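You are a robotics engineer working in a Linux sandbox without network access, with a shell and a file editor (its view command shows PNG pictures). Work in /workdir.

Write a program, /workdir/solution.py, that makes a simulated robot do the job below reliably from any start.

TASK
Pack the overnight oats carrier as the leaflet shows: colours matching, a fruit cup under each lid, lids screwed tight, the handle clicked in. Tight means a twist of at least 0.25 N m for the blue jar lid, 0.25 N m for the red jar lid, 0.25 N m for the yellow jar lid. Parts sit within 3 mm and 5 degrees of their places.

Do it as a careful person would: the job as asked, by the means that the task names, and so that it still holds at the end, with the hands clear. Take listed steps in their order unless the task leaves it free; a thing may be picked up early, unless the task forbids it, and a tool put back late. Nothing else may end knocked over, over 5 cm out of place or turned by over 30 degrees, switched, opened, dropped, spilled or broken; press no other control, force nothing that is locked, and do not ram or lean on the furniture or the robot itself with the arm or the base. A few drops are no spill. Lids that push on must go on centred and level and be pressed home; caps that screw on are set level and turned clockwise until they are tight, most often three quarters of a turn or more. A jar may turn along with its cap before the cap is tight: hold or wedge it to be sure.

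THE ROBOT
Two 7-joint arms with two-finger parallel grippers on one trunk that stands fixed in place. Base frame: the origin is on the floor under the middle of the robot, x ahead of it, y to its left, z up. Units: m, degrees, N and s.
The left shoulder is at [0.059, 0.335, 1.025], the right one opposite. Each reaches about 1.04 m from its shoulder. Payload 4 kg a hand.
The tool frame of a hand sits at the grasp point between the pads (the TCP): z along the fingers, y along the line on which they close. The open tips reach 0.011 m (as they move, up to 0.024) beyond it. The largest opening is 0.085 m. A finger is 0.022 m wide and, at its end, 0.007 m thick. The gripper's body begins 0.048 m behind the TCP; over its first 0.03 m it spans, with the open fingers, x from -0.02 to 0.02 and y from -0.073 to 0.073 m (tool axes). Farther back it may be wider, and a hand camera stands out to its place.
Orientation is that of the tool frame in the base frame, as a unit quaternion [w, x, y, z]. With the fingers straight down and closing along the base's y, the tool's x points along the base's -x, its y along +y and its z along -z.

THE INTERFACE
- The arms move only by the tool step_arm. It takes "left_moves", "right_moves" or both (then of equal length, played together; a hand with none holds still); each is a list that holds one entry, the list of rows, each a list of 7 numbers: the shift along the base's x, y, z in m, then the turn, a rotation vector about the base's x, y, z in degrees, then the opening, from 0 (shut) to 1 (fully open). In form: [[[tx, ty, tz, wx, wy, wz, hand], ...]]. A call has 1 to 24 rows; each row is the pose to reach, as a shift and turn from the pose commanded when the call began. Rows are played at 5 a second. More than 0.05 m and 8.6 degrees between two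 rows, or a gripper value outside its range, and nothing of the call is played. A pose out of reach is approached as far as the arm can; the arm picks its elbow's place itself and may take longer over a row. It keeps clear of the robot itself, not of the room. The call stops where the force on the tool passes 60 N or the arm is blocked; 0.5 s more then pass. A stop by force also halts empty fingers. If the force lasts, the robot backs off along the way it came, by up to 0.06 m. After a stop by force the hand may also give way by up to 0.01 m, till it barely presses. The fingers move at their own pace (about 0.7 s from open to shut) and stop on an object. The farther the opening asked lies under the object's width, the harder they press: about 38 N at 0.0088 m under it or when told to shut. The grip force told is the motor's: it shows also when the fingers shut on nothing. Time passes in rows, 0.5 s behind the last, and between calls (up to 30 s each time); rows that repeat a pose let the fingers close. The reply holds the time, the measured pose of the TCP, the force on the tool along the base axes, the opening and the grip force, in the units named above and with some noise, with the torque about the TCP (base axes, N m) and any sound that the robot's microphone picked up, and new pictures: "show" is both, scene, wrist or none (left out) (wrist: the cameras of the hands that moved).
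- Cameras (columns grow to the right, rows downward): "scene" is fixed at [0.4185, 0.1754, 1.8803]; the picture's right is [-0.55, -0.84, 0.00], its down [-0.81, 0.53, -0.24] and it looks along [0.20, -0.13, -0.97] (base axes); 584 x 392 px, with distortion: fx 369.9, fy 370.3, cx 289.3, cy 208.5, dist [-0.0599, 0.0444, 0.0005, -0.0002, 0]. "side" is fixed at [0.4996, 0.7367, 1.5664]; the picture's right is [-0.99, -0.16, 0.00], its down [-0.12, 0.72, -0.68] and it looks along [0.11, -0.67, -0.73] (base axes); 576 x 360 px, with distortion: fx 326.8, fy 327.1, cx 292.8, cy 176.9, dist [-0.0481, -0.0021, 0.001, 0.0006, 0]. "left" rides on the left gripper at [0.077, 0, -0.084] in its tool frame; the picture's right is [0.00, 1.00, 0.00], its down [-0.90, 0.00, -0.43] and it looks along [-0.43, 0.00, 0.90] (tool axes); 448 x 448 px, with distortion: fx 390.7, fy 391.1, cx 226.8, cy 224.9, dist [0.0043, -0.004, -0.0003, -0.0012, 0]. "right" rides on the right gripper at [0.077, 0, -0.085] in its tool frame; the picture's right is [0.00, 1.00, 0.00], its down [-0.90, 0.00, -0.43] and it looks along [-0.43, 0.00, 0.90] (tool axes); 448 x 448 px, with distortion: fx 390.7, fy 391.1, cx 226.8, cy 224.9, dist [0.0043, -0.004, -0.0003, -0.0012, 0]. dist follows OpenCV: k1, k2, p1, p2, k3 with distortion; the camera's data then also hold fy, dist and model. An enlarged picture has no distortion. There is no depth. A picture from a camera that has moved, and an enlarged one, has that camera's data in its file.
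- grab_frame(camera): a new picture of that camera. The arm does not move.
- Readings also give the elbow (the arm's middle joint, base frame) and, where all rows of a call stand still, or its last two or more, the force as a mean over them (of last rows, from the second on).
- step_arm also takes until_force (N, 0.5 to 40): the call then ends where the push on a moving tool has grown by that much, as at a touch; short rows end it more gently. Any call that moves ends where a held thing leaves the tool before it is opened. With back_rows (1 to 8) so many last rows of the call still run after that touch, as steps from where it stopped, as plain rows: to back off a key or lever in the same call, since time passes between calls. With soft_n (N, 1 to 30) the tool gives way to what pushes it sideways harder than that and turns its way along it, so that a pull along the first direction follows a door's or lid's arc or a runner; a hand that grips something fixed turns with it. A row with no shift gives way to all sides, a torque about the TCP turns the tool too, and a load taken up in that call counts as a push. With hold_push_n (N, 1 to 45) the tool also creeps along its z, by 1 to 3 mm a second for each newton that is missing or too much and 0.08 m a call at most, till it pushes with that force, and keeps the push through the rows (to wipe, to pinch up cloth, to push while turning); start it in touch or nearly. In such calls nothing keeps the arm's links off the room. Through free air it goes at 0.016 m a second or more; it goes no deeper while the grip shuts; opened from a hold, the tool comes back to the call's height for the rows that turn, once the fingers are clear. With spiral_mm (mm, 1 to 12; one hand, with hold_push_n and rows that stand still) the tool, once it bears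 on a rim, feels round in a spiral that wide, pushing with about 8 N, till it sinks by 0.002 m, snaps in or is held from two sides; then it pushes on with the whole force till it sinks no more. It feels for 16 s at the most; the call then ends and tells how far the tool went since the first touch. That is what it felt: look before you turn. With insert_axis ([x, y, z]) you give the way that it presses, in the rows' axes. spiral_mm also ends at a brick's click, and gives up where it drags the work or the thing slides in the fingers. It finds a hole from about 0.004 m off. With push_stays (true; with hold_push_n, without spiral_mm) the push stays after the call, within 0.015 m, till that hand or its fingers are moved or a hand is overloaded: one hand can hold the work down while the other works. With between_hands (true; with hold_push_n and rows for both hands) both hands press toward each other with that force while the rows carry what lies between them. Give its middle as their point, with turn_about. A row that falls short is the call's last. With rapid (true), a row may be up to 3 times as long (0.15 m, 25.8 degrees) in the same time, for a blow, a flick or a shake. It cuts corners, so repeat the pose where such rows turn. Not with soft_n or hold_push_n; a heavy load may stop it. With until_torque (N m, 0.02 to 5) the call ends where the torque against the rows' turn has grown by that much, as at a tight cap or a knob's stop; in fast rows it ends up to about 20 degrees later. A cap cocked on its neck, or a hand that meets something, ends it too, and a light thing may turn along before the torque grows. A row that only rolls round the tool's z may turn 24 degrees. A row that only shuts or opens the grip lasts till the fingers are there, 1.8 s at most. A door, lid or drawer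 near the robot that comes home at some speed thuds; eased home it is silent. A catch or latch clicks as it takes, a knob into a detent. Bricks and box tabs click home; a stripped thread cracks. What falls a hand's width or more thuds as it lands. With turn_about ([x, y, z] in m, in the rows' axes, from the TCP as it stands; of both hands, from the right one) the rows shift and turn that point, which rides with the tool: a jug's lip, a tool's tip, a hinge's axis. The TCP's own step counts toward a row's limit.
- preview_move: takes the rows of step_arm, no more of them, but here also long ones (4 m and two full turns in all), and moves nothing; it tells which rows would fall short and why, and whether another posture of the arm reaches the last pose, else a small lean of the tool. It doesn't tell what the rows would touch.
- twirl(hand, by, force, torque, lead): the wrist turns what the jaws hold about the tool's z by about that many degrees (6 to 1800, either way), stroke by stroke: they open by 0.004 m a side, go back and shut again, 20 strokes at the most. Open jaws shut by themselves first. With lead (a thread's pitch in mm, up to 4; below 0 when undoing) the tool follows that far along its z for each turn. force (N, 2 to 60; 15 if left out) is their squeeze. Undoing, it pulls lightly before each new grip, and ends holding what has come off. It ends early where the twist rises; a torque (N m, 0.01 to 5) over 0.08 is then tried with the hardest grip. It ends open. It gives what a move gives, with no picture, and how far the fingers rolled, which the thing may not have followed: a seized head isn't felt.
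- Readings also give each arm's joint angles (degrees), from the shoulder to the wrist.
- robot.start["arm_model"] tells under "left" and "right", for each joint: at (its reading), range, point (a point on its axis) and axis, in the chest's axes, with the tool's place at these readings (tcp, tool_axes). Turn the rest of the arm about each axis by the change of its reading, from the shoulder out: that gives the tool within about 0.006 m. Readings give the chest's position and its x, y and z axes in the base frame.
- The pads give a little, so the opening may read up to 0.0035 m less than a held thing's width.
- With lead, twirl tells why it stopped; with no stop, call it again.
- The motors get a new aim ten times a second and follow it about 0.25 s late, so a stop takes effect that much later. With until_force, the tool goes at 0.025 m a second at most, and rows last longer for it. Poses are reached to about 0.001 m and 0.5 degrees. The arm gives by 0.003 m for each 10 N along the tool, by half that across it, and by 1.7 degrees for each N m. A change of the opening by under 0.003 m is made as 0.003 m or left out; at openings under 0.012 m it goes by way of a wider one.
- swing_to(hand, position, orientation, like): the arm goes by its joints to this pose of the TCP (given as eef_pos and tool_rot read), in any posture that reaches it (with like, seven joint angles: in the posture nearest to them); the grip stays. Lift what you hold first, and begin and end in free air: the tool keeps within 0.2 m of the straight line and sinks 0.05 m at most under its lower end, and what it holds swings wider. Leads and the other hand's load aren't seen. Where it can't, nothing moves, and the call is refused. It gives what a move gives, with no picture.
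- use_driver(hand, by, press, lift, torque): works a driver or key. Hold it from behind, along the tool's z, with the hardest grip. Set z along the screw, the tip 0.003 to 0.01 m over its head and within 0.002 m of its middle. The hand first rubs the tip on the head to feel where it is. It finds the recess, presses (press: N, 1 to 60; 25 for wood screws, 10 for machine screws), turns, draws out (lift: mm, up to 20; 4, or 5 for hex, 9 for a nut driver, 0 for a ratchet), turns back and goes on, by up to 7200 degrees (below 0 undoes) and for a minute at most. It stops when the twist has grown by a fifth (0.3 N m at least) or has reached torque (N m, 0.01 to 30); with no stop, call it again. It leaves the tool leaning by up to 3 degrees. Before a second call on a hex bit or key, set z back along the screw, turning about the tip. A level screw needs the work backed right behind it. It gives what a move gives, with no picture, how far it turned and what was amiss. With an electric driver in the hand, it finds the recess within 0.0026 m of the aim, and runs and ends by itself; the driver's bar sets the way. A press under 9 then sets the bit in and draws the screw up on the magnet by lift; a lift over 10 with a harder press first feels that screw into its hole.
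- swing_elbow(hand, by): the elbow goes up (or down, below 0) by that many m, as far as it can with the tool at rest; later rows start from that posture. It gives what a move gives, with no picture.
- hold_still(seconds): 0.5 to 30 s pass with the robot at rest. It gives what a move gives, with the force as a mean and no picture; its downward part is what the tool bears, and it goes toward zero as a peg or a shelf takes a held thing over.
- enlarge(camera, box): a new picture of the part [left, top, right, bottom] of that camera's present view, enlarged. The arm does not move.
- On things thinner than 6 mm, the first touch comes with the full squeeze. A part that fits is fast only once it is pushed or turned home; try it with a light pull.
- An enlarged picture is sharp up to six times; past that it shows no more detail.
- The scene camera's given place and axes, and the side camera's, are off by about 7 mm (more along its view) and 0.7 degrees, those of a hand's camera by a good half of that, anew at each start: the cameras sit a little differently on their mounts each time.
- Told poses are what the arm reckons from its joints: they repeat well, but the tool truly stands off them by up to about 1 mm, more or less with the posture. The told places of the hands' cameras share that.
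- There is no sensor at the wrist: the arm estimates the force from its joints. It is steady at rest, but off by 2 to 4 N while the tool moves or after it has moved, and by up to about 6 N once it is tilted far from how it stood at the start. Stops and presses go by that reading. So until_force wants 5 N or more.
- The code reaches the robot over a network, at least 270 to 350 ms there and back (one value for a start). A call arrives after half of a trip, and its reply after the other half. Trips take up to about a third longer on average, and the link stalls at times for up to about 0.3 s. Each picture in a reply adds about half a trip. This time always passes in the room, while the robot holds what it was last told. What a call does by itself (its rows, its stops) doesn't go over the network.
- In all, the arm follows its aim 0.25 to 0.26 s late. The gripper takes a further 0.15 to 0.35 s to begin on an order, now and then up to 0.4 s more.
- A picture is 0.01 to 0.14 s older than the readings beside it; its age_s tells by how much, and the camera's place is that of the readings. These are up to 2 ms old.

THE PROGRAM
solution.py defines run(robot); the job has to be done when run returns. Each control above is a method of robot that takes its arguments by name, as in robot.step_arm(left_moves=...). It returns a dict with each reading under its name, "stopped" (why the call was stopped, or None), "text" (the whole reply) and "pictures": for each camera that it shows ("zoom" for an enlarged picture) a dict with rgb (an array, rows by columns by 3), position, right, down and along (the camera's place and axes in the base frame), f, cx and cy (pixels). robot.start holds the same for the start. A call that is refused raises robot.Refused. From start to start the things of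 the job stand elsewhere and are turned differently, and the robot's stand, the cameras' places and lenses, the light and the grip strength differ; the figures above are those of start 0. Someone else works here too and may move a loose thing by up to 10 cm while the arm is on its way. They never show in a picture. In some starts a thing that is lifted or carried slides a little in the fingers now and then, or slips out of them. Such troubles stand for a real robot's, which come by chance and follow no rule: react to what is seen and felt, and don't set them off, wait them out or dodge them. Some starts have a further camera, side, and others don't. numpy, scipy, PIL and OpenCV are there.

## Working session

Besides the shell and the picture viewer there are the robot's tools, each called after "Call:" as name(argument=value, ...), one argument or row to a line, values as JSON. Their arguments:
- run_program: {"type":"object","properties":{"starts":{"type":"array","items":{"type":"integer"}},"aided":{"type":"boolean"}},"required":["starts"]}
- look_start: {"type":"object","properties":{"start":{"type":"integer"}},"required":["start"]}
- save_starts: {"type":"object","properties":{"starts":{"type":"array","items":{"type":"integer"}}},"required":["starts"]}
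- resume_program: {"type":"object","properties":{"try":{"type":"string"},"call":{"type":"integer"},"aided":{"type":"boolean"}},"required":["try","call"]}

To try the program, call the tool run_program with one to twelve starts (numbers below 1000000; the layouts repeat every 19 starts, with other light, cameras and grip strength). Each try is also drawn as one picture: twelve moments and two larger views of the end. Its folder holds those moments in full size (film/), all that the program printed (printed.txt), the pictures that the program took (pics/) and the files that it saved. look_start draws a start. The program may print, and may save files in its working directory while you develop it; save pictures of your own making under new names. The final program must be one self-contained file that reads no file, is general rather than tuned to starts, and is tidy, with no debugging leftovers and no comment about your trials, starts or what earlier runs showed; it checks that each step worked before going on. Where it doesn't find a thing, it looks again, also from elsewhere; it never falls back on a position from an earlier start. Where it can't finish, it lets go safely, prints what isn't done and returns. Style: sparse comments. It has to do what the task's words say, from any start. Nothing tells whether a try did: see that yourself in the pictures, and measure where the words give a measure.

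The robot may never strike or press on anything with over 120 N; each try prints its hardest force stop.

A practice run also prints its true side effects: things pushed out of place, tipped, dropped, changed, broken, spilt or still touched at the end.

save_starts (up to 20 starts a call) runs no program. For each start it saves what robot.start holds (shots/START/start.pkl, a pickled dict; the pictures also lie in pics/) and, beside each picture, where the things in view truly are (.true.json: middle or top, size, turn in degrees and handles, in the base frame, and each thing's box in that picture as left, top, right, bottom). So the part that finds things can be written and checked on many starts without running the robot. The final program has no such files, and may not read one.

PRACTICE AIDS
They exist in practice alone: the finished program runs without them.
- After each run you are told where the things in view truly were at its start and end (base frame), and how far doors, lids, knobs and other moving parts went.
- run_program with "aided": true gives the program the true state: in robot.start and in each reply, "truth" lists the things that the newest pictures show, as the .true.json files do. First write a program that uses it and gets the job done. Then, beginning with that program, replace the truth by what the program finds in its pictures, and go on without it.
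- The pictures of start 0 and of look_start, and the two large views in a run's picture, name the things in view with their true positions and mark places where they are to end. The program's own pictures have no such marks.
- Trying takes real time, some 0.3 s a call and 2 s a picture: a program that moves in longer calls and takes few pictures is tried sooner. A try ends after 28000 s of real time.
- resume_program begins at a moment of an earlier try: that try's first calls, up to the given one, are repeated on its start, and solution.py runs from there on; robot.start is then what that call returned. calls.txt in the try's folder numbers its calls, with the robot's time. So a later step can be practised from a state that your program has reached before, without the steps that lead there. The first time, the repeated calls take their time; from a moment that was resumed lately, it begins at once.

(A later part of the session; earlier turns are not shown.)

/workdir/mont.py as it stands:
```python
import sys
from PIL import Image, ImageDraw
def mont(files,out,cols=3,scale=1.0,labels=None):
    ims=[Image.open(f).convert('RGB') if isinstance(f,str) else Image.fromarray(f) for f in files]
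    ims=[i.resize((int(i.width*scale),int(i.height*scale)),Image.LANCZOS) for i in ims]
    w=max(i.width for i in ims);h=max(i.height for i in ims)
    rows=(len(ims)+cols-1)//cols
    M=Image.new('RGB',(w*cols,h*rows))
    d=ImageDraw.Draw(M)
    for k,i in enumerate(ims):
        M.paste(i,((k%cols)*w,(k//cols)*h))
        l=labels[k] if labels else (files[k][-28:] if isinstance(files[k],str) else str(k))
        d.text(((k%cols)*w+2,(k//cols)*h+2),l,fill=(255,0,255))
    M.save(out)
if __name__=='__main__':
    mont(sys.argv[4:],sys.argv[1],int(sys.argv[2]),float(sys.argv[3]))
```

```bash
cd /workdir && cat src/e_find.py src/f_cell.py
```

```text
# ---------------------------------------------------------------- calibration and search

LEVEL = (30, 30, 30, 0.3, 0.3, 30)
COMPASS = (rot(Z, np.arange(0, 360, 30)) @ X)[:, :2]


def spot_carrier(carrier, view, parts=()):
    """The best fit of the carrier to three patches in a row: blue, red and yellow."""
    centres = [[patch.mean(0) for patch in view.patches(tint, Solids([]))] for tint in COLOURS.values()]
    fits = []
    for trio in itertools.product(*centres):
        blue, red, yellow = (view.on_level(pixel, view.eye[2] - 1) - view.eye for pixel in trio)
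        drop = 2 * PITCH * MM / norm(blue - yellow)
        if norm((blue + yellow) / 2 - red) < 0.12 * norm(blue - yellow) and 0.15 < drop < 0.7:
            R = rot(Z, heading(blue - yellow) - 90)
            guess = pose(R, view.eye + drop * (blue + yellow) / 2 - R @ np.multiply((POCKET_X, 0, 20), MM))
            packed = sum((part.opaque.at(guess @ part.seat) for part in parts if part.packed), Solids([]))
            fits.append(fit_outline(carrier, guess, [view], packed, np.r_[0.02, COARSE], LEVEL))
    return max((fit for fit in fits if fit.share > 0.5), key=lambda fit: fit.merit, default=None)


def calibrate(arm, carrier, views):
    """Correct the camera's mount so that views of the carrier and of the finger pads agree."""
    for reaches in (np.r_[0.016, COARSE], NEAR, FINE):
        sightings = []
        for view in views:
            pads = fit_outline(pad_outline(view.gap), view.tool, [view], Solids([]), reaches, (8, 8, 8, 0.5, 0.5, 0.5))
            seen = fit_outline(carrier, carrier.pose, [view], Solids([]), reaches, (20, 20, 20, 1, 1, 2))
            for fit, fixed, play in ((pads, view.tool, 0.25), (seen, None, 0.4)):
                if fit.share > 0.5:
                    noise = inv(fit.information) + np.diag(np.r_[[play * MM] * 3, np.radians([0.06] * 3)] ** 2)
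                    sightings.append((view, fit.pose, fixed, np.linalg.cholesky(inv(noise)).T))

        def unpack(x):
            return arm.mount @ nudged(np.eye(4), x[:6] * MM), nudged(carrier.pose, np.r_[x[6:9], 0, 0, x[9]] * MM)

        def residuals(x):
            mount, T = unpack(x)
            return np.concatenate([x / 30] + [
                weight @ twist_to(seen, view.pose @ inv(view.told @ mount) @ (T if fixed is None else fixed))
                for view, seen, fixed, weight in sightings])
        arm.mount, carrier.pose = unpack(least_squares(residuals, np.zeros(10), loss='soft_l1').x)
        for view in views:
            view.recalibrate()
    return sum(fixed is None for _, _, fixed, _ in sightings) >= 3


def guesses(part, view, known, bench):
    """Resting poses of the part that would explain a patch, each with how far its outline is off."""
    explained = sum((thing.solids for thing in known if part.tint in thing.edges[:, TINT]), Solids([]))
    stances = [(rarity, pose(rot(Z, yaw)) @ rest) for rarity, (rest, period) in enumerate(part.kind.rests)
               for yaw in range(0, period, 15)]
    tinted = Outline(part.standing.edges[part.standing.edges[:, TINT] == part.tint], part.opaque)
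    for patch in view.patches(part.tint, explained):
        middle = (patch.min(0) + patch.max(0)) / 2
        extents = ((patch - middle) @ COMPASS.T).max(0)
        for rarity, stance in stances:
            centre = stance[:3, :3] @ part.kind.centre
            height = centre[2] - place(stance, part.kind.hull)[:, 2].min()
            spot = view.on_level(middle, bench.top + height)
            if not bench.holds(spot):
                continue
            T = shifted(stance, view.on_level(middle, bench.level(spot) + height) - centre)
            pixels, depth = view.project(view.visible(tinted, T, Solids([]))[:, POINT])
            if len(pixels) > 8:
                drawn = (pixels.min(0) + pixels.max(0)) / 2
                misfit = np.abs(((pixels - drawn) @ COMPASS.T).max(0) - extents).mean() * depth.mean() / view.f
                level = place(T, part.kind.centre[None])[0, 2]
                yield misfit + rarity * MM, shifted(T, view.on_level(middle, level) - view.on_level(drawn, level))


def ranked_guesses(part, views, known, bench):
    return sorted((guess for view in views for guess in guesses(part, view, known, bench)), key=lambda guess: guess[0])


def polish(part, fit, views, others):
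    """Try neighbouring stances of a fit, and prefer a level one where it does nearly as well."""
    def refit(T, reaches=NEAR, *spread):
        return fit_outline(part.standing, T, views, others, reaches, *spread)
    centre = pose(p=part.kind.centre)
    if part.kind.twin is not None:
        fit = max(fit, refit(fit.pose @ part.kind.twin), key=lambda f: f.merit)
    for axis in (X, Y, -X, -Y):
        if fit.share < 0.7:
            tipped = nudged(fit.pose @ centre, np.r_[0, 0, 0, 0.4 * axis]) @ inv(centre)
            fit = max(fit, refit(tipped), key=lambda f: f.merit)
    axes = np.vstack([fit.pose[:3, :3].T, -fit.pose[:3, :3].T])
    up = axes[axes[:, 2].argmax()]
    if angle(up, Z) < 15:
        level = refit(turned_onto(fit.pose @ centre, up, Z) @ inv(centre), FINE, (30, 30, 30, 0.02, 0.02, 30))
        if level.share > fit.share - 0.06:
            return level
    return fit


def search(part, views, known, bench, tries=14):
    """The best fit of a part to the views, or None."""
    others = sum((thing.opaque.at(thing.pose) for thing in known), Solids([]))
    taken = sum((thing.solids for thing in known), Solids([]))
    fits, tried = [], []
    for misfit, T in ranked_guesses(part, views, known, bench):
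        if len(tried) == tries or misfit > 10 * MM or (len(tried) > 2 and any(fit.share > 0.72 for fit in fits)):
            break
        distances = [apart(T, U) for U in tried]
        if any(shift < 0.008 and turn < 20 for shift, turn in distances) or sum(shift < 0.04 for shift, _ in distances) > 5:
            continue
        tried.append(T)
        T = fit_outline(part.standing, T, views, others, COARSE[:3], (15, 15, 8, 12, 12, 15)).pose
        fits.append(fit_outline(part.standing, T, views, others, NEAR))

    def plausible(fit):
        lowest = place(fit.pose, part.kind.hull)[:, 2].min()
        free = taken.clearance(moved_balls(fit.pose, np.r_[part.kind.centre, 0][None])) > 0
        return fit.share > 0.5 and fit.witnesses >= 2 and free and -0.008 < lowest - bench.table < 0.13
    fits = sorted((fit for fit in fits if fit.share > 0.3), key=lambda fit: -fit.merit)
    fits = [polish(part, fit, views, others) for fit in fits[:1 if fits and fits[0].share > 0.72 else 3]]
    return max(filter(plausible, fits), key=lambda fit: fit.merit, default=None)


class Bench:
    """The board under the carrier, the table, the leaflet behind and the counter beside."""

    def __init__(self, carrier_pose):
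        self.pose = carrier_pose @ pose(p=39 * MM * X)
        self.top, self.table = self.pose[2, 3], self.pose[2, 3] - 15 * MM
        self.furniture = Solids([block((120, 430, 20), (0, 0, -20)), block((500, 800, 20), (200, 0, -35)),
                                 block((60, 300, 200), (285, 0, 150), R=rot(Y, 20)),
                                 block((500, 300, 200), (-460, 890, -20))]).scaled(MM).at(self.pose)
        self.unseen = Solids([block((200, 560, 35), (-10, 0, 35)), block((20, 140, 75), (100, 0, 75)),
                              block((20, 90, 55), (15, -250, 55))]).scaled(MM).at(self.pose)

    @property
    def solids(self):
        return self.furniture + self.unseen

    def local(self, point):
        return place(inv(self.pose), point[None])[0] / MM

    def spot(self, x, y, z=0.0):
        return place(self.pose, np.multiply([(x, y, z)], MM))[0]

    def holds(self, point):
        x, y, _ = self.local(point)
        return -240 < x < (160 if abs(y) < 280 else 230) and abs(y) < 600

    def bears(self, points):
        """Whether the points all lie over the board, or all over the table in front of it."""
        x, y, _ = place(inv(self.pose), points).T / MM
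        return np.abs(y).max() < 420 and (np.abs(x).max() < 115 or -196 < x.min() < x.max() < -123)

    def level(self, point):
        x, y, _ = self.local(point)
        return self.top if abs(x) < 120 and abs(y) < 430 else self.table


# ---------------------------------------------------------------- moving and looking

class Trouble(Exception):
    """A step did not go as expected."""


class Cell:
    """Both arms and all that is known of the things before them."""

    def __init__(self, robot):
        self.arms = [Arm(robot, hand) for hand in HANDS]
        self.carrier, self.parts = Part('carrier', carrier_kind()), kit()
        self.bench = None

    def other(self, arm):
        return self.arms[arm is self.arms[0]]

    def nearer(self, point):
        return sorted(self.arms, key=lambda arm: norm(arm.shoulder - point))

    def known(self, *without):
        return [thing for thing in [self.carrier, *self.parts] if thing.pose is not None and thing not in without]

    def obstacles(self, *without):
        return sum((thing.solids for thing in self.known(*without)), self.bench.solids if self.bench else Solids([]))

    def screens(self, *without):
        return sum((thing.opaque.at(thing.pose) for thing in self.known(*without)), Solids([]))

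    def route(self, arm, start, target, gap, load=None, hold=None):
        """A free path between two tool poses, or None."""
        balls = gripper_balls(gap)
        if load:
            balls = np.vstack([balls, moved_balls(hold, load.kind.balls)])
        obstacles = self.obstacles(load) + self.other(arm).solids
        ends = obstacles.clearance(moved_balls(np.array([start, target]), balls))
        limit = max(1.1, arm.strain(np.array([start, target])).max() + 0.05)
        for rise, pivot, turn in itertools.product((0, 0.03, 0.06, 0.1, 0.15, 0.2), (0, 0.15, WRIST_TO_TCP), (0, 360, -360)):
            height = min(start[2, 3], target[2, 3]) + rise
            A, B = (shifted(T, Z * max(height - T[2, 3], rise / 4)) for T in (start, target))
            A2, B2 = (shifted(T, unit(arm.shoulder - T[:3, 3]) * [1, 1, 0] * 0.085 * max(arm.strain(T) - 0.95, 0))
                      for T in (A, B))
            legs = blend(start, A2, step=0.01), blend(A2, B2, turn, pivot), blend(B2, target, step=0.01)
            if max(arm.strain(leg).max() for leg in legs) < limit and all(
                    obstacles.clearance(moved_balls(leg, balls)).min() > min(end - MM, 0.018)
                    for leg, end in zip(legs, (ends[0], 1, ends[1]))):
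                return np.concatenate(legs)
        return None

    def travel(self, arm, target):
        gap = arm.gap if arm.load else max(arm.gap, arm.opening * MAX_GAP)
        path = self.route(arm, arm.aim, target, gap, arm.load, arm.hold)
        if path is None:
            first = self.route(arm, arm.aim, arm.rest, gap, arm.load, arm.hold)
            second = self.route(arm, arm.rest, target, gap, arm.load, arm.hold)
            if first is None or second is None:
                raise Trouble('no free way')
            path = np.concatenate([first, second])
        stopped = arm.follow(path, 0.03 if arm.load else 0.04)
        if stopped:
            raise Trouble(f'the {arm.name} arm was stopped: {stopped}')

    def park(self, arm):
        if apart(arm.aim, arm.rest)[0] > 0.02:
            self.travel(arm, arm.rest)
        if arm.read('joint angles')[5] < 0:
            arm.swing_home()

    def look(self, arm, target, tilt, azimuth, distance, unlike=()):
        """A view of target from about the given direction, or None if there is no such place."""
        turns, rolls = (grid.ravel() for grid in np.meshgrid(np.arange(-180, 180, 20), np.arange(-180, 180, 15)))
        directions = rot(Z, azimuth + turns) @ rot(Y, -tilt) @ -Z
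        poses = aim_camera(target, directions, distance, rolls)
        strain = arm.strain(poses)
        cost = np.abs(turns) * tilt / 1500 + strain ** 2 + norm(rotvec(poses[:, :3, :3] @ arm.aim[:3, :3].T)) / 200
        for view in unlike:
            cost += 5 * (angle(directions, target - view.eye) < 0.8 * tilt)
        order = [i for i in np.argsort(cost) if strain[i] < 0.95]
        obstacles, balls = self.obstacles() + self.other(arm).solids, gripper_balls(MAX_GAP)
        free = (poses[i] for i in order if obstacles.clearance(moved_balls(poses[i], balls)) > 0.022)
        for T in itertools.islice(free, 4):
            if self.route(arm, arm.aim, T, MAX_GAP) is not None:
                arm.set_gap(MAX_GAP)
                self.travel(arm, T)
                return arm.snap()
        return None

    def set_up(self):
        """Find the carrier and calibrate both cameras on it."""
        for arm in self.arms:
            arm.swing_home()
        for arm, ahead, aside in itertools.product(self.arms, (0.6, 0.5, 0.7), (0.1, -0.1, 0.3)):
            self.park(self.other(arm))
            view = self.look(arm, np.array([ahead, aside * arm.side, arm.shoulder[2] - 0.25]), 10, 0, 0.42)
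            fit = view and spot_carrier(self.carrier, view)
            if fit:
                break
        else:
            raise Trouble('the carrier was not found')
        self.carrier.pose = turned_onto(fit.pose, fit.pose[:3, 2], Z)
        self.bench = Bench(self.carrier.pose)
        views = []
        for arm in (arm, self.other(arm)):
            self.park(self.other(arm))
            mine = []
            for tilt, azimuth in ((0, 0), (25, -80), (30, 0), (25, 80), (15, 150), (35, -40), (35, 40)):
                view = self.look(arm, self.carrier.middle, tilt, azimuth, 0.33, mine)
                mine += [view] if view else []
                if len(mine) >= 4 and calibrate(arm, self.carrier, mine):
                    break
            else:
                raise Trouble(f'the {arm.name} camera could not be calibrated')
            self.bench = Bench(self.carrier.pose)
            log('mount', arm.name, arm.mount[:3, 3] / MM, rotvec(arm.mount[:3, :3]), self.carrier.pose[:3, 3] / MM)  #DBG
            views += mine + self.sweep(arm, 0)
        return views

    def sweep(self, arm, variant):
        """Views of the arm's half of the table."""
        self.park(self.other(arm))
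        views = []
        for x, y, tilt, azimuth in ((120, 40, 15, 0), (70, 250, 35, 50), (50, 420, 35, 0), (-110, 440, 35, 90),
                                    (-110, 240, 35, -90), (-20, 340, 20, -120)):
            target = self.bench.spot(x - 25 * variant, (y + 30 * variant) * arm.side, 20 + 60 * (y < 100))
            views.append(self.look(arm, target, tilt, (azimuth + 70 * variant) * arm.side, 0.38 - 0.03 * variant))
        return [view for view in views if view]

    def locate(self, parts, views):
        """Search the views for the parts, the most distinct shapes first."""
        for part in parts:
            part.pose = None
        for part in sorted(parts, key=lambda part: part.kind.rank):
            fit = search(part, views, self.known(), self.bench)
            part.pose = fit and fit.pose
            report('locate', part, fit)  #DBG



    def study(self, point, distance=0.26, azimuths=(-50, 50)):
        """Oblique views of a point."""
        views = []
        for arm in self.nearer(point):
            if len(views) < 2:
                self.park(self.other(arm))
                for azimuth in azimuths:
                    view = self.look(arm, point, 35, heading(point - arm.shoulder) + azimuth, distance, views)
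                    views += [view] if view else []
        return views

    def missing(self):
        return [part for part in self.parts if part.pose is None]

    def hunt(self, views=(), near=None):
        """Look for the missing parts: at promising patches, round a point, then everywhere."""
        for variant in range(4):
            self.locate(self.missing(), views)
            for part in self.missing():
                spots = []
                for _, T in ranked_guesses(part, views, self.known(), self.bench):
                    if part.pose is None and len(spots) < 3 and all(norm(T[:3, 3] - spot) > 0.08 for spot in spots):
                        spots.append(place(T, part.kind.centre[None])[0])
                        self.locate([part], self.study(spots[-1], azimuths=(-80, 0, 80)))
            if not self.missing() or variant == 3:
                return
            if near is not None and variant == 0:
                views = self.study(near, 0.36, (-80, 0, 80))
            else:
                views = [view for arm in self.arms for view in self.sweep(arm, variant)]

    def inspect(self, part):
        """Measure a loose part from close by, and find again whatever has been moved round it."""
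        for attempt in range(3):
            if part.pose is None:
                self.hunt()
            if part.pose is None:
                break
            near = part.middle
            views = self.study(near, azimuths=np.add((-50, 50), 40 * attempt))
            moved = []
            for thing in self.known(self.carrier):
                if not thing.packed and norm(thing.middle - near) < 0.2:
                    others = self.screens(thing)
                    fit = fit_outline(thing.standing, thing.pose, views, others, NEAR, (6, 6, 6, 10, 10, 10))
                    if thing is part and fit.share > 0.3:
                        fit = polish(part, fit, views, others)
                        report('inspect', part, fit, views[-1])  #DBG
                    if thing is part and fit.share > 0.66:
                        part.pose = fit.pose
                    elif thing is part or (fit.due > 40 and fit.share < 0.3):
                        log('moved?', thing.name, fit.share, fit.due)  #DBG
                        moved.append(thing)
            self.locate(moved, views)
            if not self.missing():
                return
            self.hunt(near=near)
        if part.pose is None:
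            raise Trouble('it was not found')

    def track(self, views):
        """Follow the carrier, which slides easily, and what is packed in it; tells whether it was seen."""
        others = self.screens(self.carrier)
        start = pose(self.carrier.pose[:3, :3], [*self.carrier.pose[:2, 3], self.bench.top])
        for reaches, play in ((FINE, 1.5), (NEAR, 5), (COARSE, 15)):
            fit = fit_outline(self.carrier, start, views, others, reaches, (play, play, 0.5, 0.05, 0.05, play / 2))
            report('track', self.carrier, fit, views[-1])  #DBG
            if fit.share > 0.55 and fit.found > 25:
                self.move_carrier(fit.pose)
                return True
        return False

    def move_carrier(self, T):
        self.carrier.pose = turned_onto(T, T[:3, 2], Z)
        for part in self.parts:
            if part.packed:
                part.pose = self.carrier.pose @ part.seat

    def find_carrier(self):
        """Measure the carrier with an empty hand, wherever it has gone."""
        for distance in (0.3, 0.4, 0.45):
            views = self.study(self.carrier.middle, distance)
            if self.track(views):
                return
            for view in views:
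                fit = spot_carrier(self.carrier, view, self.parts)
                if fit:
                    self.move_carrier(fit.pose)
                    if self.track(views):
                        return
        raise Trouble('the carrier was not found')
```

```bash
cd /workdir && cat src/g_plan.py src/h_pack.py src/y_debug.py src/z_run.py build.py
```

```text
# ---------------------------------------------------------------- choosing grasps

STAND_OFF = 0.07
REGRASP = 3.0


def effort(arm, tools, widths, obstacles):
    """The cost of bringing the open hand to each tool pose; infinite where it can't be done."""
    lean = angle(tools[..., :3, 2], -Z)
    strain = np.max([arm.strain(T) for T in (tools, backed(tools, STAND_OFF), shifted(tools, 0.04 * Z))], axis=0)
    room = np.where((lean < 70) & (strain < 1), 8 * MM, 0)
    for width, back in itertools.product(np.unique(widths), (0, 0.02, 0.045)):
        left = (room > 1.5 * MM) & (widths == width)
        if left.any():
            balls = moved_balls(backed(tools[left], back), gripper_balls(width + 2 * FINGER_ROOM))
            room[left] = np.minimum(room[left], obstacles.clearance(balls, 8 * MM))
    return np.where(room > 1.5 * MM, strain ** 2 + (lean / 55) ** 2 + 2 * (1 - room / (8 * MM)) ** 2, np.inf)


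def stages(part, bench, obstacles):
    """Poses in which the part may be set down on its way."""
    kind = part.kind
    if part.holder is not None:
        yield part.holder
    grid = [(x, y) for x in (-70, 0, 60) for y in range(-380, 381, 20)] + [(-160, y) for y in range(-300, 301, 20)]
    spots = np.array([bench.spot(x, y) for x, y in grid])
    things = Solids(obstacles.rows[2:])
    spots = spots[things.clearance(np.c_[spots + 0.02 * Z, np.zeros(len(spots))][:, None], 0.1) > 0.058]
    chosen = []
    for aim in (part.middle, bench.spot(-160, 0), bench.spot(-70, 200), bench.spot(-70, -200)):
        chosen += [spot for spot in sorted(spots, key=lambda spot: norm(spot - aim))
                   if all(norm(spot - other) > 0.05 for other in chosen)][:1]
    for spot, (rest, period) in itertools.product(chosen, kind.rests[bool(kind.holders.rows):]):
        for yaw in range(0, period, 45):
            T = pose(rot(Z, yaw)) @ rest
            T[:2, 3] = spot[:2] - place(T, kind.centre[None])[0, :2]
            T[2, 3] = bench.level(spot) - place(T, kind.hull)[:, 2].min()
            if bench.bears(place(T, kind.hull)) and things.clearance(moved_balls(T, kind.balls)) > 0.012:
                yield T


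class Planner:
    """Finds the cheapest chain of grasps that takes a part to its seat."""

    def __init__(self, cell, part, jitter):
        self.cell, self.part, self.kind = cell, part, part.kind
        self.obstacles = cell.obstacles(part)
        self.costs = self.kind.costs + jitter * np.random.default_rng(int(jitter * 10)).random((2, len(self.kind.costs)))
        self.targets, self.onward = [None], self.table(cell.seat(part)).min(1)[None]

    def table(self, T):
        """The effort of holding the part at pose T, by arm, turn and grasp."""
        tools = T @ self.kind.turns[:, None] @ self.kind.grasps
        return np.array([effort(arm, tools, self.kind.widths, self.obstacles) for arm in self.cell.arms])

    def add_stages(self):
        self.targets += stages(self.part, self.cell.bench, self.obstacles)
        tables = np.array([self.onward[0]] + [self.table(T).min(1) for T in self.targets[1:]])
        self.values = np.r_[0, np.full(len(tables) - 1, np.inf)]
        for _ in range(4):
            self.onward = tables + self.values[:, None, None]
            self.values[1:] = REGRASP + (tables[1:] + self.onward.min(0) + self.costs).min((1, 2))

    def first_leg(self):
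        """The arm, turn and grasp to pick with, and where to put the part (None: its seat)."""
        table = self.table(self.part.pose)
        if (table.min(1) + self.onward[0] + self.costs).min() > REGRASP + 2:
            self.add_stages()
        total = table.min(1) + self.onward + self.costs
        target, arm, grasp = np.unravel_index(total.argmin(), total.shape)
        log('plan', self.part.name, HANDS[arm], 'target', target, 'of', len(self.targets), 'cost', total.min(), 'pick', table[arm, :, grasp].min(), 'g', self.kind.costs[grasp], self.kind.grasps[grasp][:3, 3] / MM, angle(self.kind.grasps[grasp][:3, 2], -Z))  #DBG
        if np.isinf(total.min()):
            raise Trouble('no grasp reaches it')
        return self.cell.arms[arm], table[arm, :, grasp].argmin(), grasp, self.targets[target]

    def resting_place(self, arm):
        """The best stage for a part that is in the hand."""
        self.add_stages()
        costs = [effort(arm, T @ self.kind.turns @ inv(arm.hold), arm.width, self.obstacles).min() + min(value, 30)
                 for T, value in zip(self.targets[1:], self.values[1:])]
        if np.isinf(min(costs, default=np.inf)):
            raise Trouble('there is no place to set it down')
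        return self.targets[1 + np.argmin(costs)]


# ---------------------------------------------------------------- packing

TOUCH = 7
HOVER = 0.01


class Packer(Cell):
    """The steps of the job."""

    def seat(self, part):
        T = self.carrier.pose @ part.seat
        if part.base:
            T[:2, 3] = part.base.pose[:2, 3]
        return T

    def misplaced(self, part):
        """How far a part is from its seat: across, up, and turned."""
        seat = self.seat(part)
        offset = place(inv(seat), part.pose[None, :3, 3])[0]
        turn = min(apart(seat @ turn, part.pose)[1] for turn in part.kind.turns)
        return norm(offset[:2]), offset[2], angle(part.pose[:3, 2], Z) if len(part.kind.turns) > 8 else turn

    def gripping(self, arm):
        return arm.gap > max(arm.width - 4.5 * MM, arm.opening * MAX_GAP + 0.8 * MM)

    def check_grip(self, arm):
        if not self.gripping(arm):
            raise Trouble('it is not in the hand')

    def pick(self, arm, part, turn, grasp):
        kind = part.kind
        part.pose = part.pose @ kind.turns[turn]
        arm.width, grasp = kind.widths[grasp], kind.grasps[grasp]
        self.park(self.other(arm))
        arm.set_gap(arm.width + 2 * FINGER_ROOM)
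        self.travel(arm, backed(part.pose @ grasp, STAND_OFF))
        view = arm.snap()
        fit = fit_outline(part.standing, part.pose, [view], self.screens(part), FINE, (1, 1, 0.6, 0.7, 0.7, 1))
        report('pick', part, fit, view)  #DBG
        if fit.share < 0.35:
            raise Trouble('it has moved')
        part.pose = fit.pose
        tool = part.pose @ grasp
        if arm.follow(np.array([backed(tool, STAND_OFF - 0.01), tool]), 0.005, until_force=TOUCH + 2):
            raise Trouble('the fingers met something')
        arm.grip(arm.width - kind.squeeze)
        log('gripped', arm.gap / MM, arm.read('finger_force'), arm.read('ft_force'))  #DBG
        self.check_grip(arm)
        if arm.gap > arm.width + 3 * MM:
            raise Trouble('the fingers closed on something else')
        arm.load, arm.hold = part, inv(grasp)
        rise = kind.depth + HOVER + max(self.bench.top - place(part.pose, kind.hull)[:, 2].min(), 0)
        if arm.line(shifted(arm.aim, rise * Z), 0.01):
            raise Trouble('it could not be lifted')

    def sense_hold(self, arm):
        """Measure how the part sits in the fingers, where it may have slid; gives the view."""
        self.check_grip(arm)
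        part, view = arm.load, arm.snap()
        others, axes, held = self.screens(part), view.tool[:3, :3], view.tool @ arm.hold
        fit = fit_outline(part, held, [view], others, FINE, (0.7, 0.3, 0.7, 0.4, 0.8, 0.4), axes)
        report('hold', part, fit, view)  #DBG
        if fit.share < 0.62:
            tips = pose(p=(0, 0, tip_reach(arm.gap) - 0.008))
            slides = (view.tool @ tips @ pose(rot(Y, turn), (x * MM, 0, z * MM)) @ inv(tips) @ arm.hold
                      for x in (-8, -4, 0, 4, 8) for z in (-4, 0, 4, 8, 12) for turn in (-18, -9, 0, 9, 18))
            slid = max((fit_outline(part, T, [view], others, FINE, (4, 0.5, 4, 1, 8, 1), axes) for T in slides),
                       key=lambda fit: fit.merit)
            report('slid', part, slid, view)  #DBG
            fit = slid if slid.share > fit.share + 0.08 else fit
        log('   hold change', twist_to(arm.hold, inv(view.tool) @ fit.pose) * np.r_[[1000] * 3, [57.3] * 3])  #DBG
        if fit.share > 0.4:
            arm.hold = inv(view.tool) @ fit.pose
        part.pose = view.tool @ arm.hold
        return view

    def sense_seat(self, part, view):
        if not self.track([view]):
            raise Trouble('the carrier is not where it was')
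        if part.base:
            jar = part.base
            fit = fit_outline(jar, jar.pose, [view], self.screens(jar), FINE[1:], (0.4, 0.4, 0.1, 0.1, 0.1, 1.5))
            report('base', jar, fit, view)  #DBG
            if fit.share > 0.5:
                jar.pose = fit.pose

    def put(self, arm, stage):
        """Lower the held part onto a stage, or else into its seat, and let go."""
        part, kind = arm.load, arm.load.kind

        def target():
            return self.seat(part) if stage is None else stage
        self.sense_hold(arm)
        costs = effort(arm, target() @ kind.turns @ inv(arm.hold), arm.width, self.obstacles(part))
        if np.isinf(costs.min()):
            raise Trouble('it is not held in a way that fits')
        turn, height = kind.turns[costs.argmin()], HOVER + kind.depth * (stage is None or stage is part.holder)
        self.travel(arm, shifted(target() @ turn @ inv(arm.hold), (height + 0.012) * Z))
        for attempt in range(3):
            for _ in range(3):
                arm.line(shifted(target() @ turn @ inv(arm.hold), height * Z), 0.01)
                view = self.sense_hold(arm)
                if stage is None:
                    self.sense_seat(part, view)
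                tool = target() @ turn @ inv(arm.hold)
                shift, tilt = apart(shifted(tool, height * Z), view.tool)
                log('   align', shift / MM, tilt)  #DBG
                if shift < 2 * MM and tilt < 2:
                    break
            path = np.array([shifted(tool, (height - HOVER / 2) * Z), shifted(tool, -1.5 * MM * Z)])
            arm.follow(path, 0.002, until_force=TOUCH)
            left = arm.pose[2, 3] - tool[2, 3]
            log('   descent', part.name, 'left', left / MM, 'xy', (arm.pose - tool)[:2, 3] / MM)  #DBG
            if left > kind.slack and attempt and stage is None:
                arm.play([arm.aim] * 5, hold_push_n=10, spiral_mm=3, insert_axis=[0, 0, -1])
                left = arm.pose[2, 3] - tool[2, 3]
                log('   spiral', part.name, 'left', left / MM, 'xy', (arm.pose - tool)[:2, 3] / MM)  #DBG
            self.check_grip(arm)
            if left < kind.slack:
                return self.release(arm)
            arm.line(shifted(arm.aim, (height - left) * Z), 0.01)
        raise Trouble('it does not go in')

    def release(self, arm):
        if arm.load:
            arm.load.pose, arm.load = arm.pose @ arm.hold, None
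        arm.grip(arm.width + 2 * FINGER_ROOM)
        arm.line(backed(arm.aim, STAND_OFF))

    def verify(self, arm, part):
        """See whether the part sits in its seat; from then on it goes with the carrier."""
        views = [arm.snap()]
        for again in (False, True):
            if again:
                views = self.study(self.seat(part)[:3, 3], 0.24)
            fit = fit_outline(part.standing, part.pose, views, self.screens(part), FINE, (1, 1, 0.7, 0.7, 0.7, 1.5))
            report('verify', part, fit, views[-1])  #DBG
            if self.track(views) and fit.share > 0.5:
                part.pose = fit.pose
                across, up, turn = self.misplaced(part)
                log('   seated', across / MM, up / MM, turn)  #DBG
                if across < 2.6 * MM and abs(up) < part.kind.slack and turn < 4.5:
                    part.packed = True
                    part.seat[2, 3] += up * (part.kind.slack > 3 * MM)
                    self.move_carrier(self.carrier.pose)
                    return

    def screw(self, lid):
        snapshot(self, 'screw ' + lid.name)  #DBG
        yaws = np.arange(180, -180, -10)
        tools = pose(rot(Z, yaws) @ DOWN, lid.pose[:3, 3] + (0.010 + tip_reach(0.057)) * Z)
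        costs = np.array([effort(arm, tools, 0.057, self.obstacles(lid)) for arm in self.arms])
        arm = self.arms[costs.min(1).argmin()]
        rolls = arm.posture(tools)[3]
        tool = tools[np.abs(np.abs(rolls) - 145 + 1e3 * (rolls * np.sign(wrap(rolls[1] - rolls[0])) > 0)).argmin()]
        log('screw', arm.name, costs.min(1), arm.posture(tool))  #DBG
        self.park(self.other(arm))
        arm.width = 0.057
        arm.set_gap(arm.width + 2 * FINGER_ROOM)
        self.travel(arm, backed(tool, STAND_OFF))
        view = arm.snap()
        fit = fit_outline(lid, lid.pose, [view], self.screens(lid), FINE, (1, 1, 0.6, 0.7, 0.7, 1))
        report('screw', lid, fit, view)  #DBG
        tool[:2, 3] = fit.pose[:2, 3]
        arm.follow(np.array([backed(tool, STAND_OFF - 0.01), tool]), 0.005, until_force=TOUCH + 2)
        push = {BLUE: 8, RED: 20, YELLOW: 35}[lid.tint]
        total = [0]
        def roll(by, step, **o):
            before = arm.pose; n = int(np.ceil(abs(by) / step))
            stopped = arm.play([arm.aim @ pose(rot(Z, by * min(k + 1, n) / n)) for k in range(n + (2 if step < 3 else 0))], **o)
            d = -wrap(heading(arm.pose[:3, 0]) - heading(before[:3, 0]) + by / 2) + by / 2
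            total[0] += d * (by > 0)
            log('ROLL', by, round(d, 1), round(total[0], 1), 'z', arm.pose[:3, 3] / MM, 'T', arm.read('ft_torque'), 'F', arm.read('ft_force'), 'j7', arm.read('joint angles')[6], bool(stopped))
            return stopped
        def state():
            v = arm.snap(); log('TRUTH', [(t['name'], t['yaw'], t['centre']) for t in DBG['last'].get('truth') or [] if 'carrier' in t['name'] or (t['name'].startswith(lid.name.split()[0]) and 'jar' in t['name'])])
        arm.grip(0.048); state()
        for k in range(2): roll(145, 20, hold_push_n=8, until_torque=0.3)
        arm.grip(0.064)
        roll(-290, 20); arm.grip(0.048); state()
        roll(140, 20, hold_push_n=push, until_torque=0.3)
        state()
        for k in range(30):
            roll(5, 2.5, hold_push_n=push)
            if k % 6 == 5: state()
            if abs(arm.read('ft_torque')[2]) > {BLUE: .5, RED: .8, YELLOW: 2}[lid.tint]: break
        state()
        self.release(arm)
        view = arm.snap()
        self.track([view]) or self.find_carrier()
        report('screwed', lid, fit_outline(lid, lid.pose, [view], self.screens(lid), NEAR, (3, 3, 3, 3, 3, 1)), view)  #DBG

    def recover(self, part):
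        """After trouble: get empty hands out of the way, and look for a part that has fallen."""
        for arm in self.arms:
            fallen = arm.load and not self.gripping(arm)
            near = arm.pose[:3, 3]
            if fallen or (not arm.load and near[2] < self.bench.top + 0.16):
                self.release(arm)
            if fallen:
                part.pose = None
                self.hunt(near=np.r_[near[:2], self.bench.top + 0.02])

    def pack(self, part):
        """Get a part into its seat, by way of stages and in spite of mishaps."""
        failures, stage = 0, None
        for _ in range(14):
            try:
                arm = next((arm for arm in self.arms if arm.load), None)
                if arm is None:
                    snapshot(self, 'pack ' + part.name)  #DBG
                    self.inspect(part)
                    arm, turn, grasp, stage = Planner(self, part, 0.3 * failures).first_leg()
                    self.pick(arm, part, turn, grasp)
                elif failures % 2 == 0:
                    stage = Planner(self, part, 0).resting_place(arm)
                self.put(arm, stage)
                if stage is None:
                    self.verify(arm, part)
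                if part.packed:
                    return
            except Trouble as trouble:
                print(f'{part.name}: {trouble}')
                log('TROUBLE', part.name, str(trouble)[:150])  #DBG
                failures += 1
                self.recover(part)
        raise Trouble(f'the {part.name} could not be packed')

    def survey(self):
        self.hunt(self.set_up())
        self.bench.unseen = Solids([])
        for part in self.known():
            if part.kind.holders.rows and angle(part.pose[:3, 2], Z) < 10:
                part.holder = part.pose
                self.bench.furniture += part.kind.holders.at(part.pose)
        packs = [part for part in self.known() if part.tint == CYAN]
        for part, T in zip(packs, sorted((part.pose for part in packs), key=lambda T: -T[1, 3])):
            part.pose = T

    def work(self):
        if not resumed(self):  #DBG
            self.survey()
        for part in self.parts:
            if not part.packed:
                self.pack(part)
            if 'lid' in part.name and not part.tight:
                self.screw(part)
                part.tight = True


import sys, time, pickle
RESUME = None
np.set_printoptions(suppress=True, linewidth=220, precision=2)
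DBG = dict(n=0, views=[], truth={}, t0=time.time(), sim=0, last=None)
OUT_FILE = open('out.txt', 'w', buffering=1)
def log(*a):
    print(f"[{DBG['n']} {DBG['sim']:.0f}s {time.time() - DBG['t0']:.0f}]", *[np.round(x, 2) if isinstance(x, (np.ndarray, float)) else x for x in a], file=OUT_FILE)
def trace(arm, control, options, reply):
    DBG['n'] += 1; DBG['sim'] = reply.get('time', DBG['sim']); DBG['last'] = reply
    for t in reply.get('truth') or []:
        k = t['name'] + (('L' if t['centre'][1] > DBG['truth'].get('carry handle', t)['centre'][1] else 'R') if 'ice' in t['name'] else '')
        DBG['truth'][k] = t
    if control == 'enlarge': DBG['pic'] = reply['pictures']['zoom']
    extra = [l for l in reply.get('text', '').split('\n') if not l.startswith(('left_', 'right_', 'time', 'chest', 'left joints', 'right joints', 'truth'))]
    if control not in ('enlarge', 'swing_to') and (reply.get('stopped') or extra or set(options) - {'left_moves', 'right_moves'}):
        log('   ', control, arm.name, {k: v for k, v in options.items() if 'moves' not in k}, 'F', arm.read('ft_force'), 'T', arm.read('ft_torque'), 'gap', arm.gap / MM, ' | '.join(extra).replace('; the commanded pose is now the measured one', '').replace('; the commanded pose now lies on the row\'s line, as far along as the tool got', '').replace('the force on the tool changed by as much as was asked', 'touch')[:300])
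def keep(view, arm):
    view.index = len(DBG['views'])
    DBG['views'].append(dict(tag='', hand=arm.name, pic={**DBG['pic'], 'rgb': cv2.imencode('.png', DBG['pic']['rgb'])[1].tobytes()}, tool=view.tool, gap=view.gap, mount=arm.mount, call=DBG['n'], fits=[], truth=DBG['last'].get('truth')))
def report(what, part, fit, view=None):
    if not fit: return log(what, part.name, 'NOT FOUND')
    if view is not None: DBG['views'][view.index]['fits'].append((what, part.name, fit.pose))
    h = part.kind.hull; c = place(fit.pose, ((h.min(0) + h.max(0)) / 2)[None])[0]
    w = part.name.split(); key = {'jar': 'oats', 'pack': 'ice'}.get(w[-1], w[-1]); pre = {'blue': 'blue', 'red': 'rasp', 'yellow': 'banana'}[w[0]] if key == 'cup' else '' if key in ('ice', 'handle', 'carrier') else w[0]
    L = [t for t in DBG['truth'].values() if key in t['name'] and t['name'].startswith(pre)]
    t = min(L, key=lambda t: norm(t['centre'] - c)) if L else None
    log(what, part.name, f'v{view.index}' if view is not None else '', f'share {fit.share:.2f} n {fit.found:.0f} w {fit.witnesses}', (c / MM).round(1), 'tilt', angle(fit.pose[:3, 2], Z).round(1), 'yaw', heading(fit.pose[:3, 0]).round(1), *(('err', ((c - t['centre']) / MM).round(1), t['tilt']) if t else ()))
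def snapshot(c, tag):
    import copy
    log('SNAP', tag)
    DBG.setdefault('snaps', {})[DBG['n']] = copy.deepcopy(dict(
        arms=[{k: getattr(a, k) for k in ('opening', 'mount', 'cast', 'width', 'bias', 'aim', 'trust', 'reading') if k != 'reading'} for a in c.arms],
        parts=[{k: getattr(p, k) for k in ('pose', 'seat', 'packed', 'tight', 'holder')} for p in [c.carrier] + c.parts],
        bench=c.bench.pose, n=DBG['n']))
def resumed(c):
    if not RESUME: return False
    for o, d in zip(c.arms + [c.carrier] + c.parts, RESUME['arms'] + RESUME['parts']): o.__dict__.update(d)
    c.bench = Bench(RESUME['bench'] @ pose(p=-39 * MM * X)); c.bench.unseen = Solids([]); DBG['n'] = RESUME['n']
    for p in c.parts:
        if p.holder is not None: c.bench.furniture += p.kind.holders.at(p.holder)
    return True
def dump(robot):
    s = {k: v for k, v in robot.start.items() if k != 'pictures'}
    s['pictures'] = {h: {**robot.start['pictures'][h], 'rgb': np.zeros((448, 448, 0))} for h in HANDS}
    pickle.dump(dict(log=DBG['views'], snaps=DBG.get('snaps'), start=s, truth=robot.start.get('truth')), open('log.pkl', 'wb'))


def run(robot):
    if RESUME: robot.start = {**RESUME['start'], **robot.start, 'pictures': RESUME['start']['pictures']}  #DBG
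    trace(None, 'swing_to', {}, robot.start); DBG['n'] = 0  #DBG
    try:
        Packer(robot).work()
    except Exception:
        import traceback; log(traceback.format_exc()[-900:])
    finally:
        dump(robot)
import glob,sys,pickle,base64
final='final' in sys.argv
out=''
for f in sorted(glob.glob('src/*.py')):
    if final and 'debug' in f: continue
    out+=''.join(l for l in open(f) if not(final and '#DBG' in l))
if 'resume' in sys.argv:
    D=pickle.load(open(f'runs/{sys.argv[2]}/log.pkl','rb')); S=dict(D['snaps'][int(sys.argv[3])],start=D['start'])
    out=out.replace('RESUME = None','import base64; RESUME = pickle.loads(base64.b64decode(%r))'%base64.b64encode(pickle.dumps(S)))
open('solution.py','w').write(out.rstrip()+'\n'); compile(out,'solution.py','exec'); print(len(out.splitlines()),'lines')
```

```bash
cd /workdir; cat off.py vw.py plan_test.py; ls runs | tail -30
```

```text
import pickle,sys,glob,time,json
exec(''.join(l for f in sorted(glob.glob('src/[a-e]*.py')) for l in open(f) if '#DBG' not in l))
from mont import mont
np.set_printoptions(suppress=True,linewidth=200,precision=2)
class FA:
    def __init__(s): s.mount=np.eye(4); s.cast=np.zeros(2)
def views_of(run,pick=None):
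    D=pickle.load(open(f'runs/{run}/log.pkl','rb')); arms={h:FA() for h in HANDS}; V=[]
    for l in D['log']: arms[l['hand']].mount=l['mount']
    for i,l in enumerate(D['log']):
        if pick is not None and i not in pick: V.append(None); continue
        pic=dict(l['pic'])
        if isinstance(pic['rgb'],bytes): pic['rgb']=cv2.imdecode(np.frombuffer(pic['rgb'],np.uint8),1)
        a=arms[l['hand']]; a.pose=l['tool']; a.gap=l['gap']; v=View(pic,a); v.log=l; v.hand=l['hand']; v.index=i; V.append(v)
    return V,arms,D['truth']
def draw(v,items,others=Solids([]),k=2,mask=False):
    im=cv2.resize(v.rgb.astype(np.uint8),None,fx=k,fy=k,interpolation=cv2.INTER_CUBIC)
    if mask: cv2.drawContours(im,[c*k for c in cv2.findContours(1-v.clear,cv2.RETR_LIST,cv2.CHAIN_APPROX_NONE)[0]],-1,(0,255,255),1)
    for sh,T in items:
        e=v.visible(sh,T,sum((o.opaque.at(U) for o,U in items if o is not sh),others))
        if len(e):
            n,f,w,s=v.match(e,.0015,sh.on_hand); p=v.project(e[:,POINT])[0]
            for a,b,c in zip(p,f,w): cv2.circle(im,tuple(((a+.5)*k).astype(int)),1,(0,255,0) if c>0 and norm(a-b)*s<.0006+.9*s else (255,0,255),-1)
    return im
def crop(v,c,r=.06,im=None,size=220,k=1):
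    px,d=v.project(np.array([c],float)); px=px[0]; h=v.f*r/d[0]
    if d[0]<.03 or not(0<px[0]<v.size[0] and 0<px[1]<v.size[1]): return None
    im=v.rgb.astype(np.uint8) if im is None else im
    s=size/(2*h*k); M=np.array([[s,0,size/2-s*px[0]*k],[0,s,size/2-s*px[1]*k]])
    return cv2.warpAffine(im,M,(size,size),flags=cv2.INTER_CUBIC if s>1 else cv2.INTER_AREA)
def truth_of(p,tr):
    key={'jar':'oats','pack':'ice'}.get(p.name.split()[-1],p.name.split()[-1]); c=p.name.split()[0]
    c={'blue':'blue','red':'rasp','yellow':'banana'}[c] if key=='cup' else '' if key in('ice','handle') else c
    L=[t for t in tr if key in t['name'] and t['name'].startswith(c)]
    return min(L,key=lambda t:norm(t['centre']-p.middle) if p.pose is not None else 0) if L else None
def box_centre(p):
    h=p.kind.hull; return place(p.pose,((h.min(0)+h.max(0))/2)[None])[0]
"vw.py cols scale run:view ... ; draws the last fits of each view"
from off import *
P={p.name:p for p in kit()}; P['carrier']=Part('carrier',carrier_kind())
ims=[];lab=[]
for a in sys.argv[3:]:
    run,idx=a.split(':'); idx=[int(i) for i in idx.split(',')]
    V,arms,tr=views_of(run,idx)
    for i in idx:
        v=V[i]; F={}
        for what,n,T in v.log['fits']:
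            if n not in F or what not in('slid','track'): F[n]=T
        ims.append(draw(v,[(P[n],T) for n,T in F.items()])); lab.append(f'{run} v{i}')
mont(ims,'v/a.png',int(sys.argv[1]),float(sys.argv[2]),lab)
"planning dry run on surveyed poses"
import pickle,sys
exec(open('solution.py').read().replace("open('out.txt', 'w', buffering=1)","sys.stdout"))
import off
class R: start=pickle.load(open('shots/0/start.pkl','rb'))
for run in sys.argv[1:]:
    V,arms,tr=off.views_of(run); V=V[:24]
    c=Packer(R); c.carrier.pose=pose(p=np.array([x for x in tr if x['name'].startswith('jar carrier')][0]['centre'])-[0,0,.017]); c.bench=Bench(c.carrier.pose)
    import os
    f=f'/tmp/{run}.pk'
    if os.path.exists(f):
        for p,T in zip(c.parts,pickle.load(open(f,'rb'))): p.pose=T
    else:
        c.locate(c.parts,V); pickle.dump([p.pose for p in c.parts],open(f,'wb'))
    c.bench.unseen=Solids([])
    for p in c.known(): c.bench.furniture+=p.kind.holders.at(p.pose)
    packs = [part for part in c.known() if part.tint == CYAN]
    for part, T in zip(packs, sorted((part.pose for part in packs), key=lambda T: -T[1, 3])): part.pose = T
    for p in c.parts:
        try:
            for k in range(4):
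                arm,t,g,st=Planner(c,p,0).first_leg()
                if st is None: break
                p.pose=st; print('   stage',st[:3,3],angle(st[:3,2],Z))
        except Trouble as e: print(e)
        p.pose=c.seat(p); p.packed=True
001_start0
004_start0
005_start0
006_start0
006_start10
006_start15
007_start0
007_start10
007_start15
007_start2
008_start0
008_start10
008_start15
009_start0
010_start10
011_start0
011_start10
011_start15
011_start6
012_start0
012_start12
012_start6
013_start12
013_start6
```

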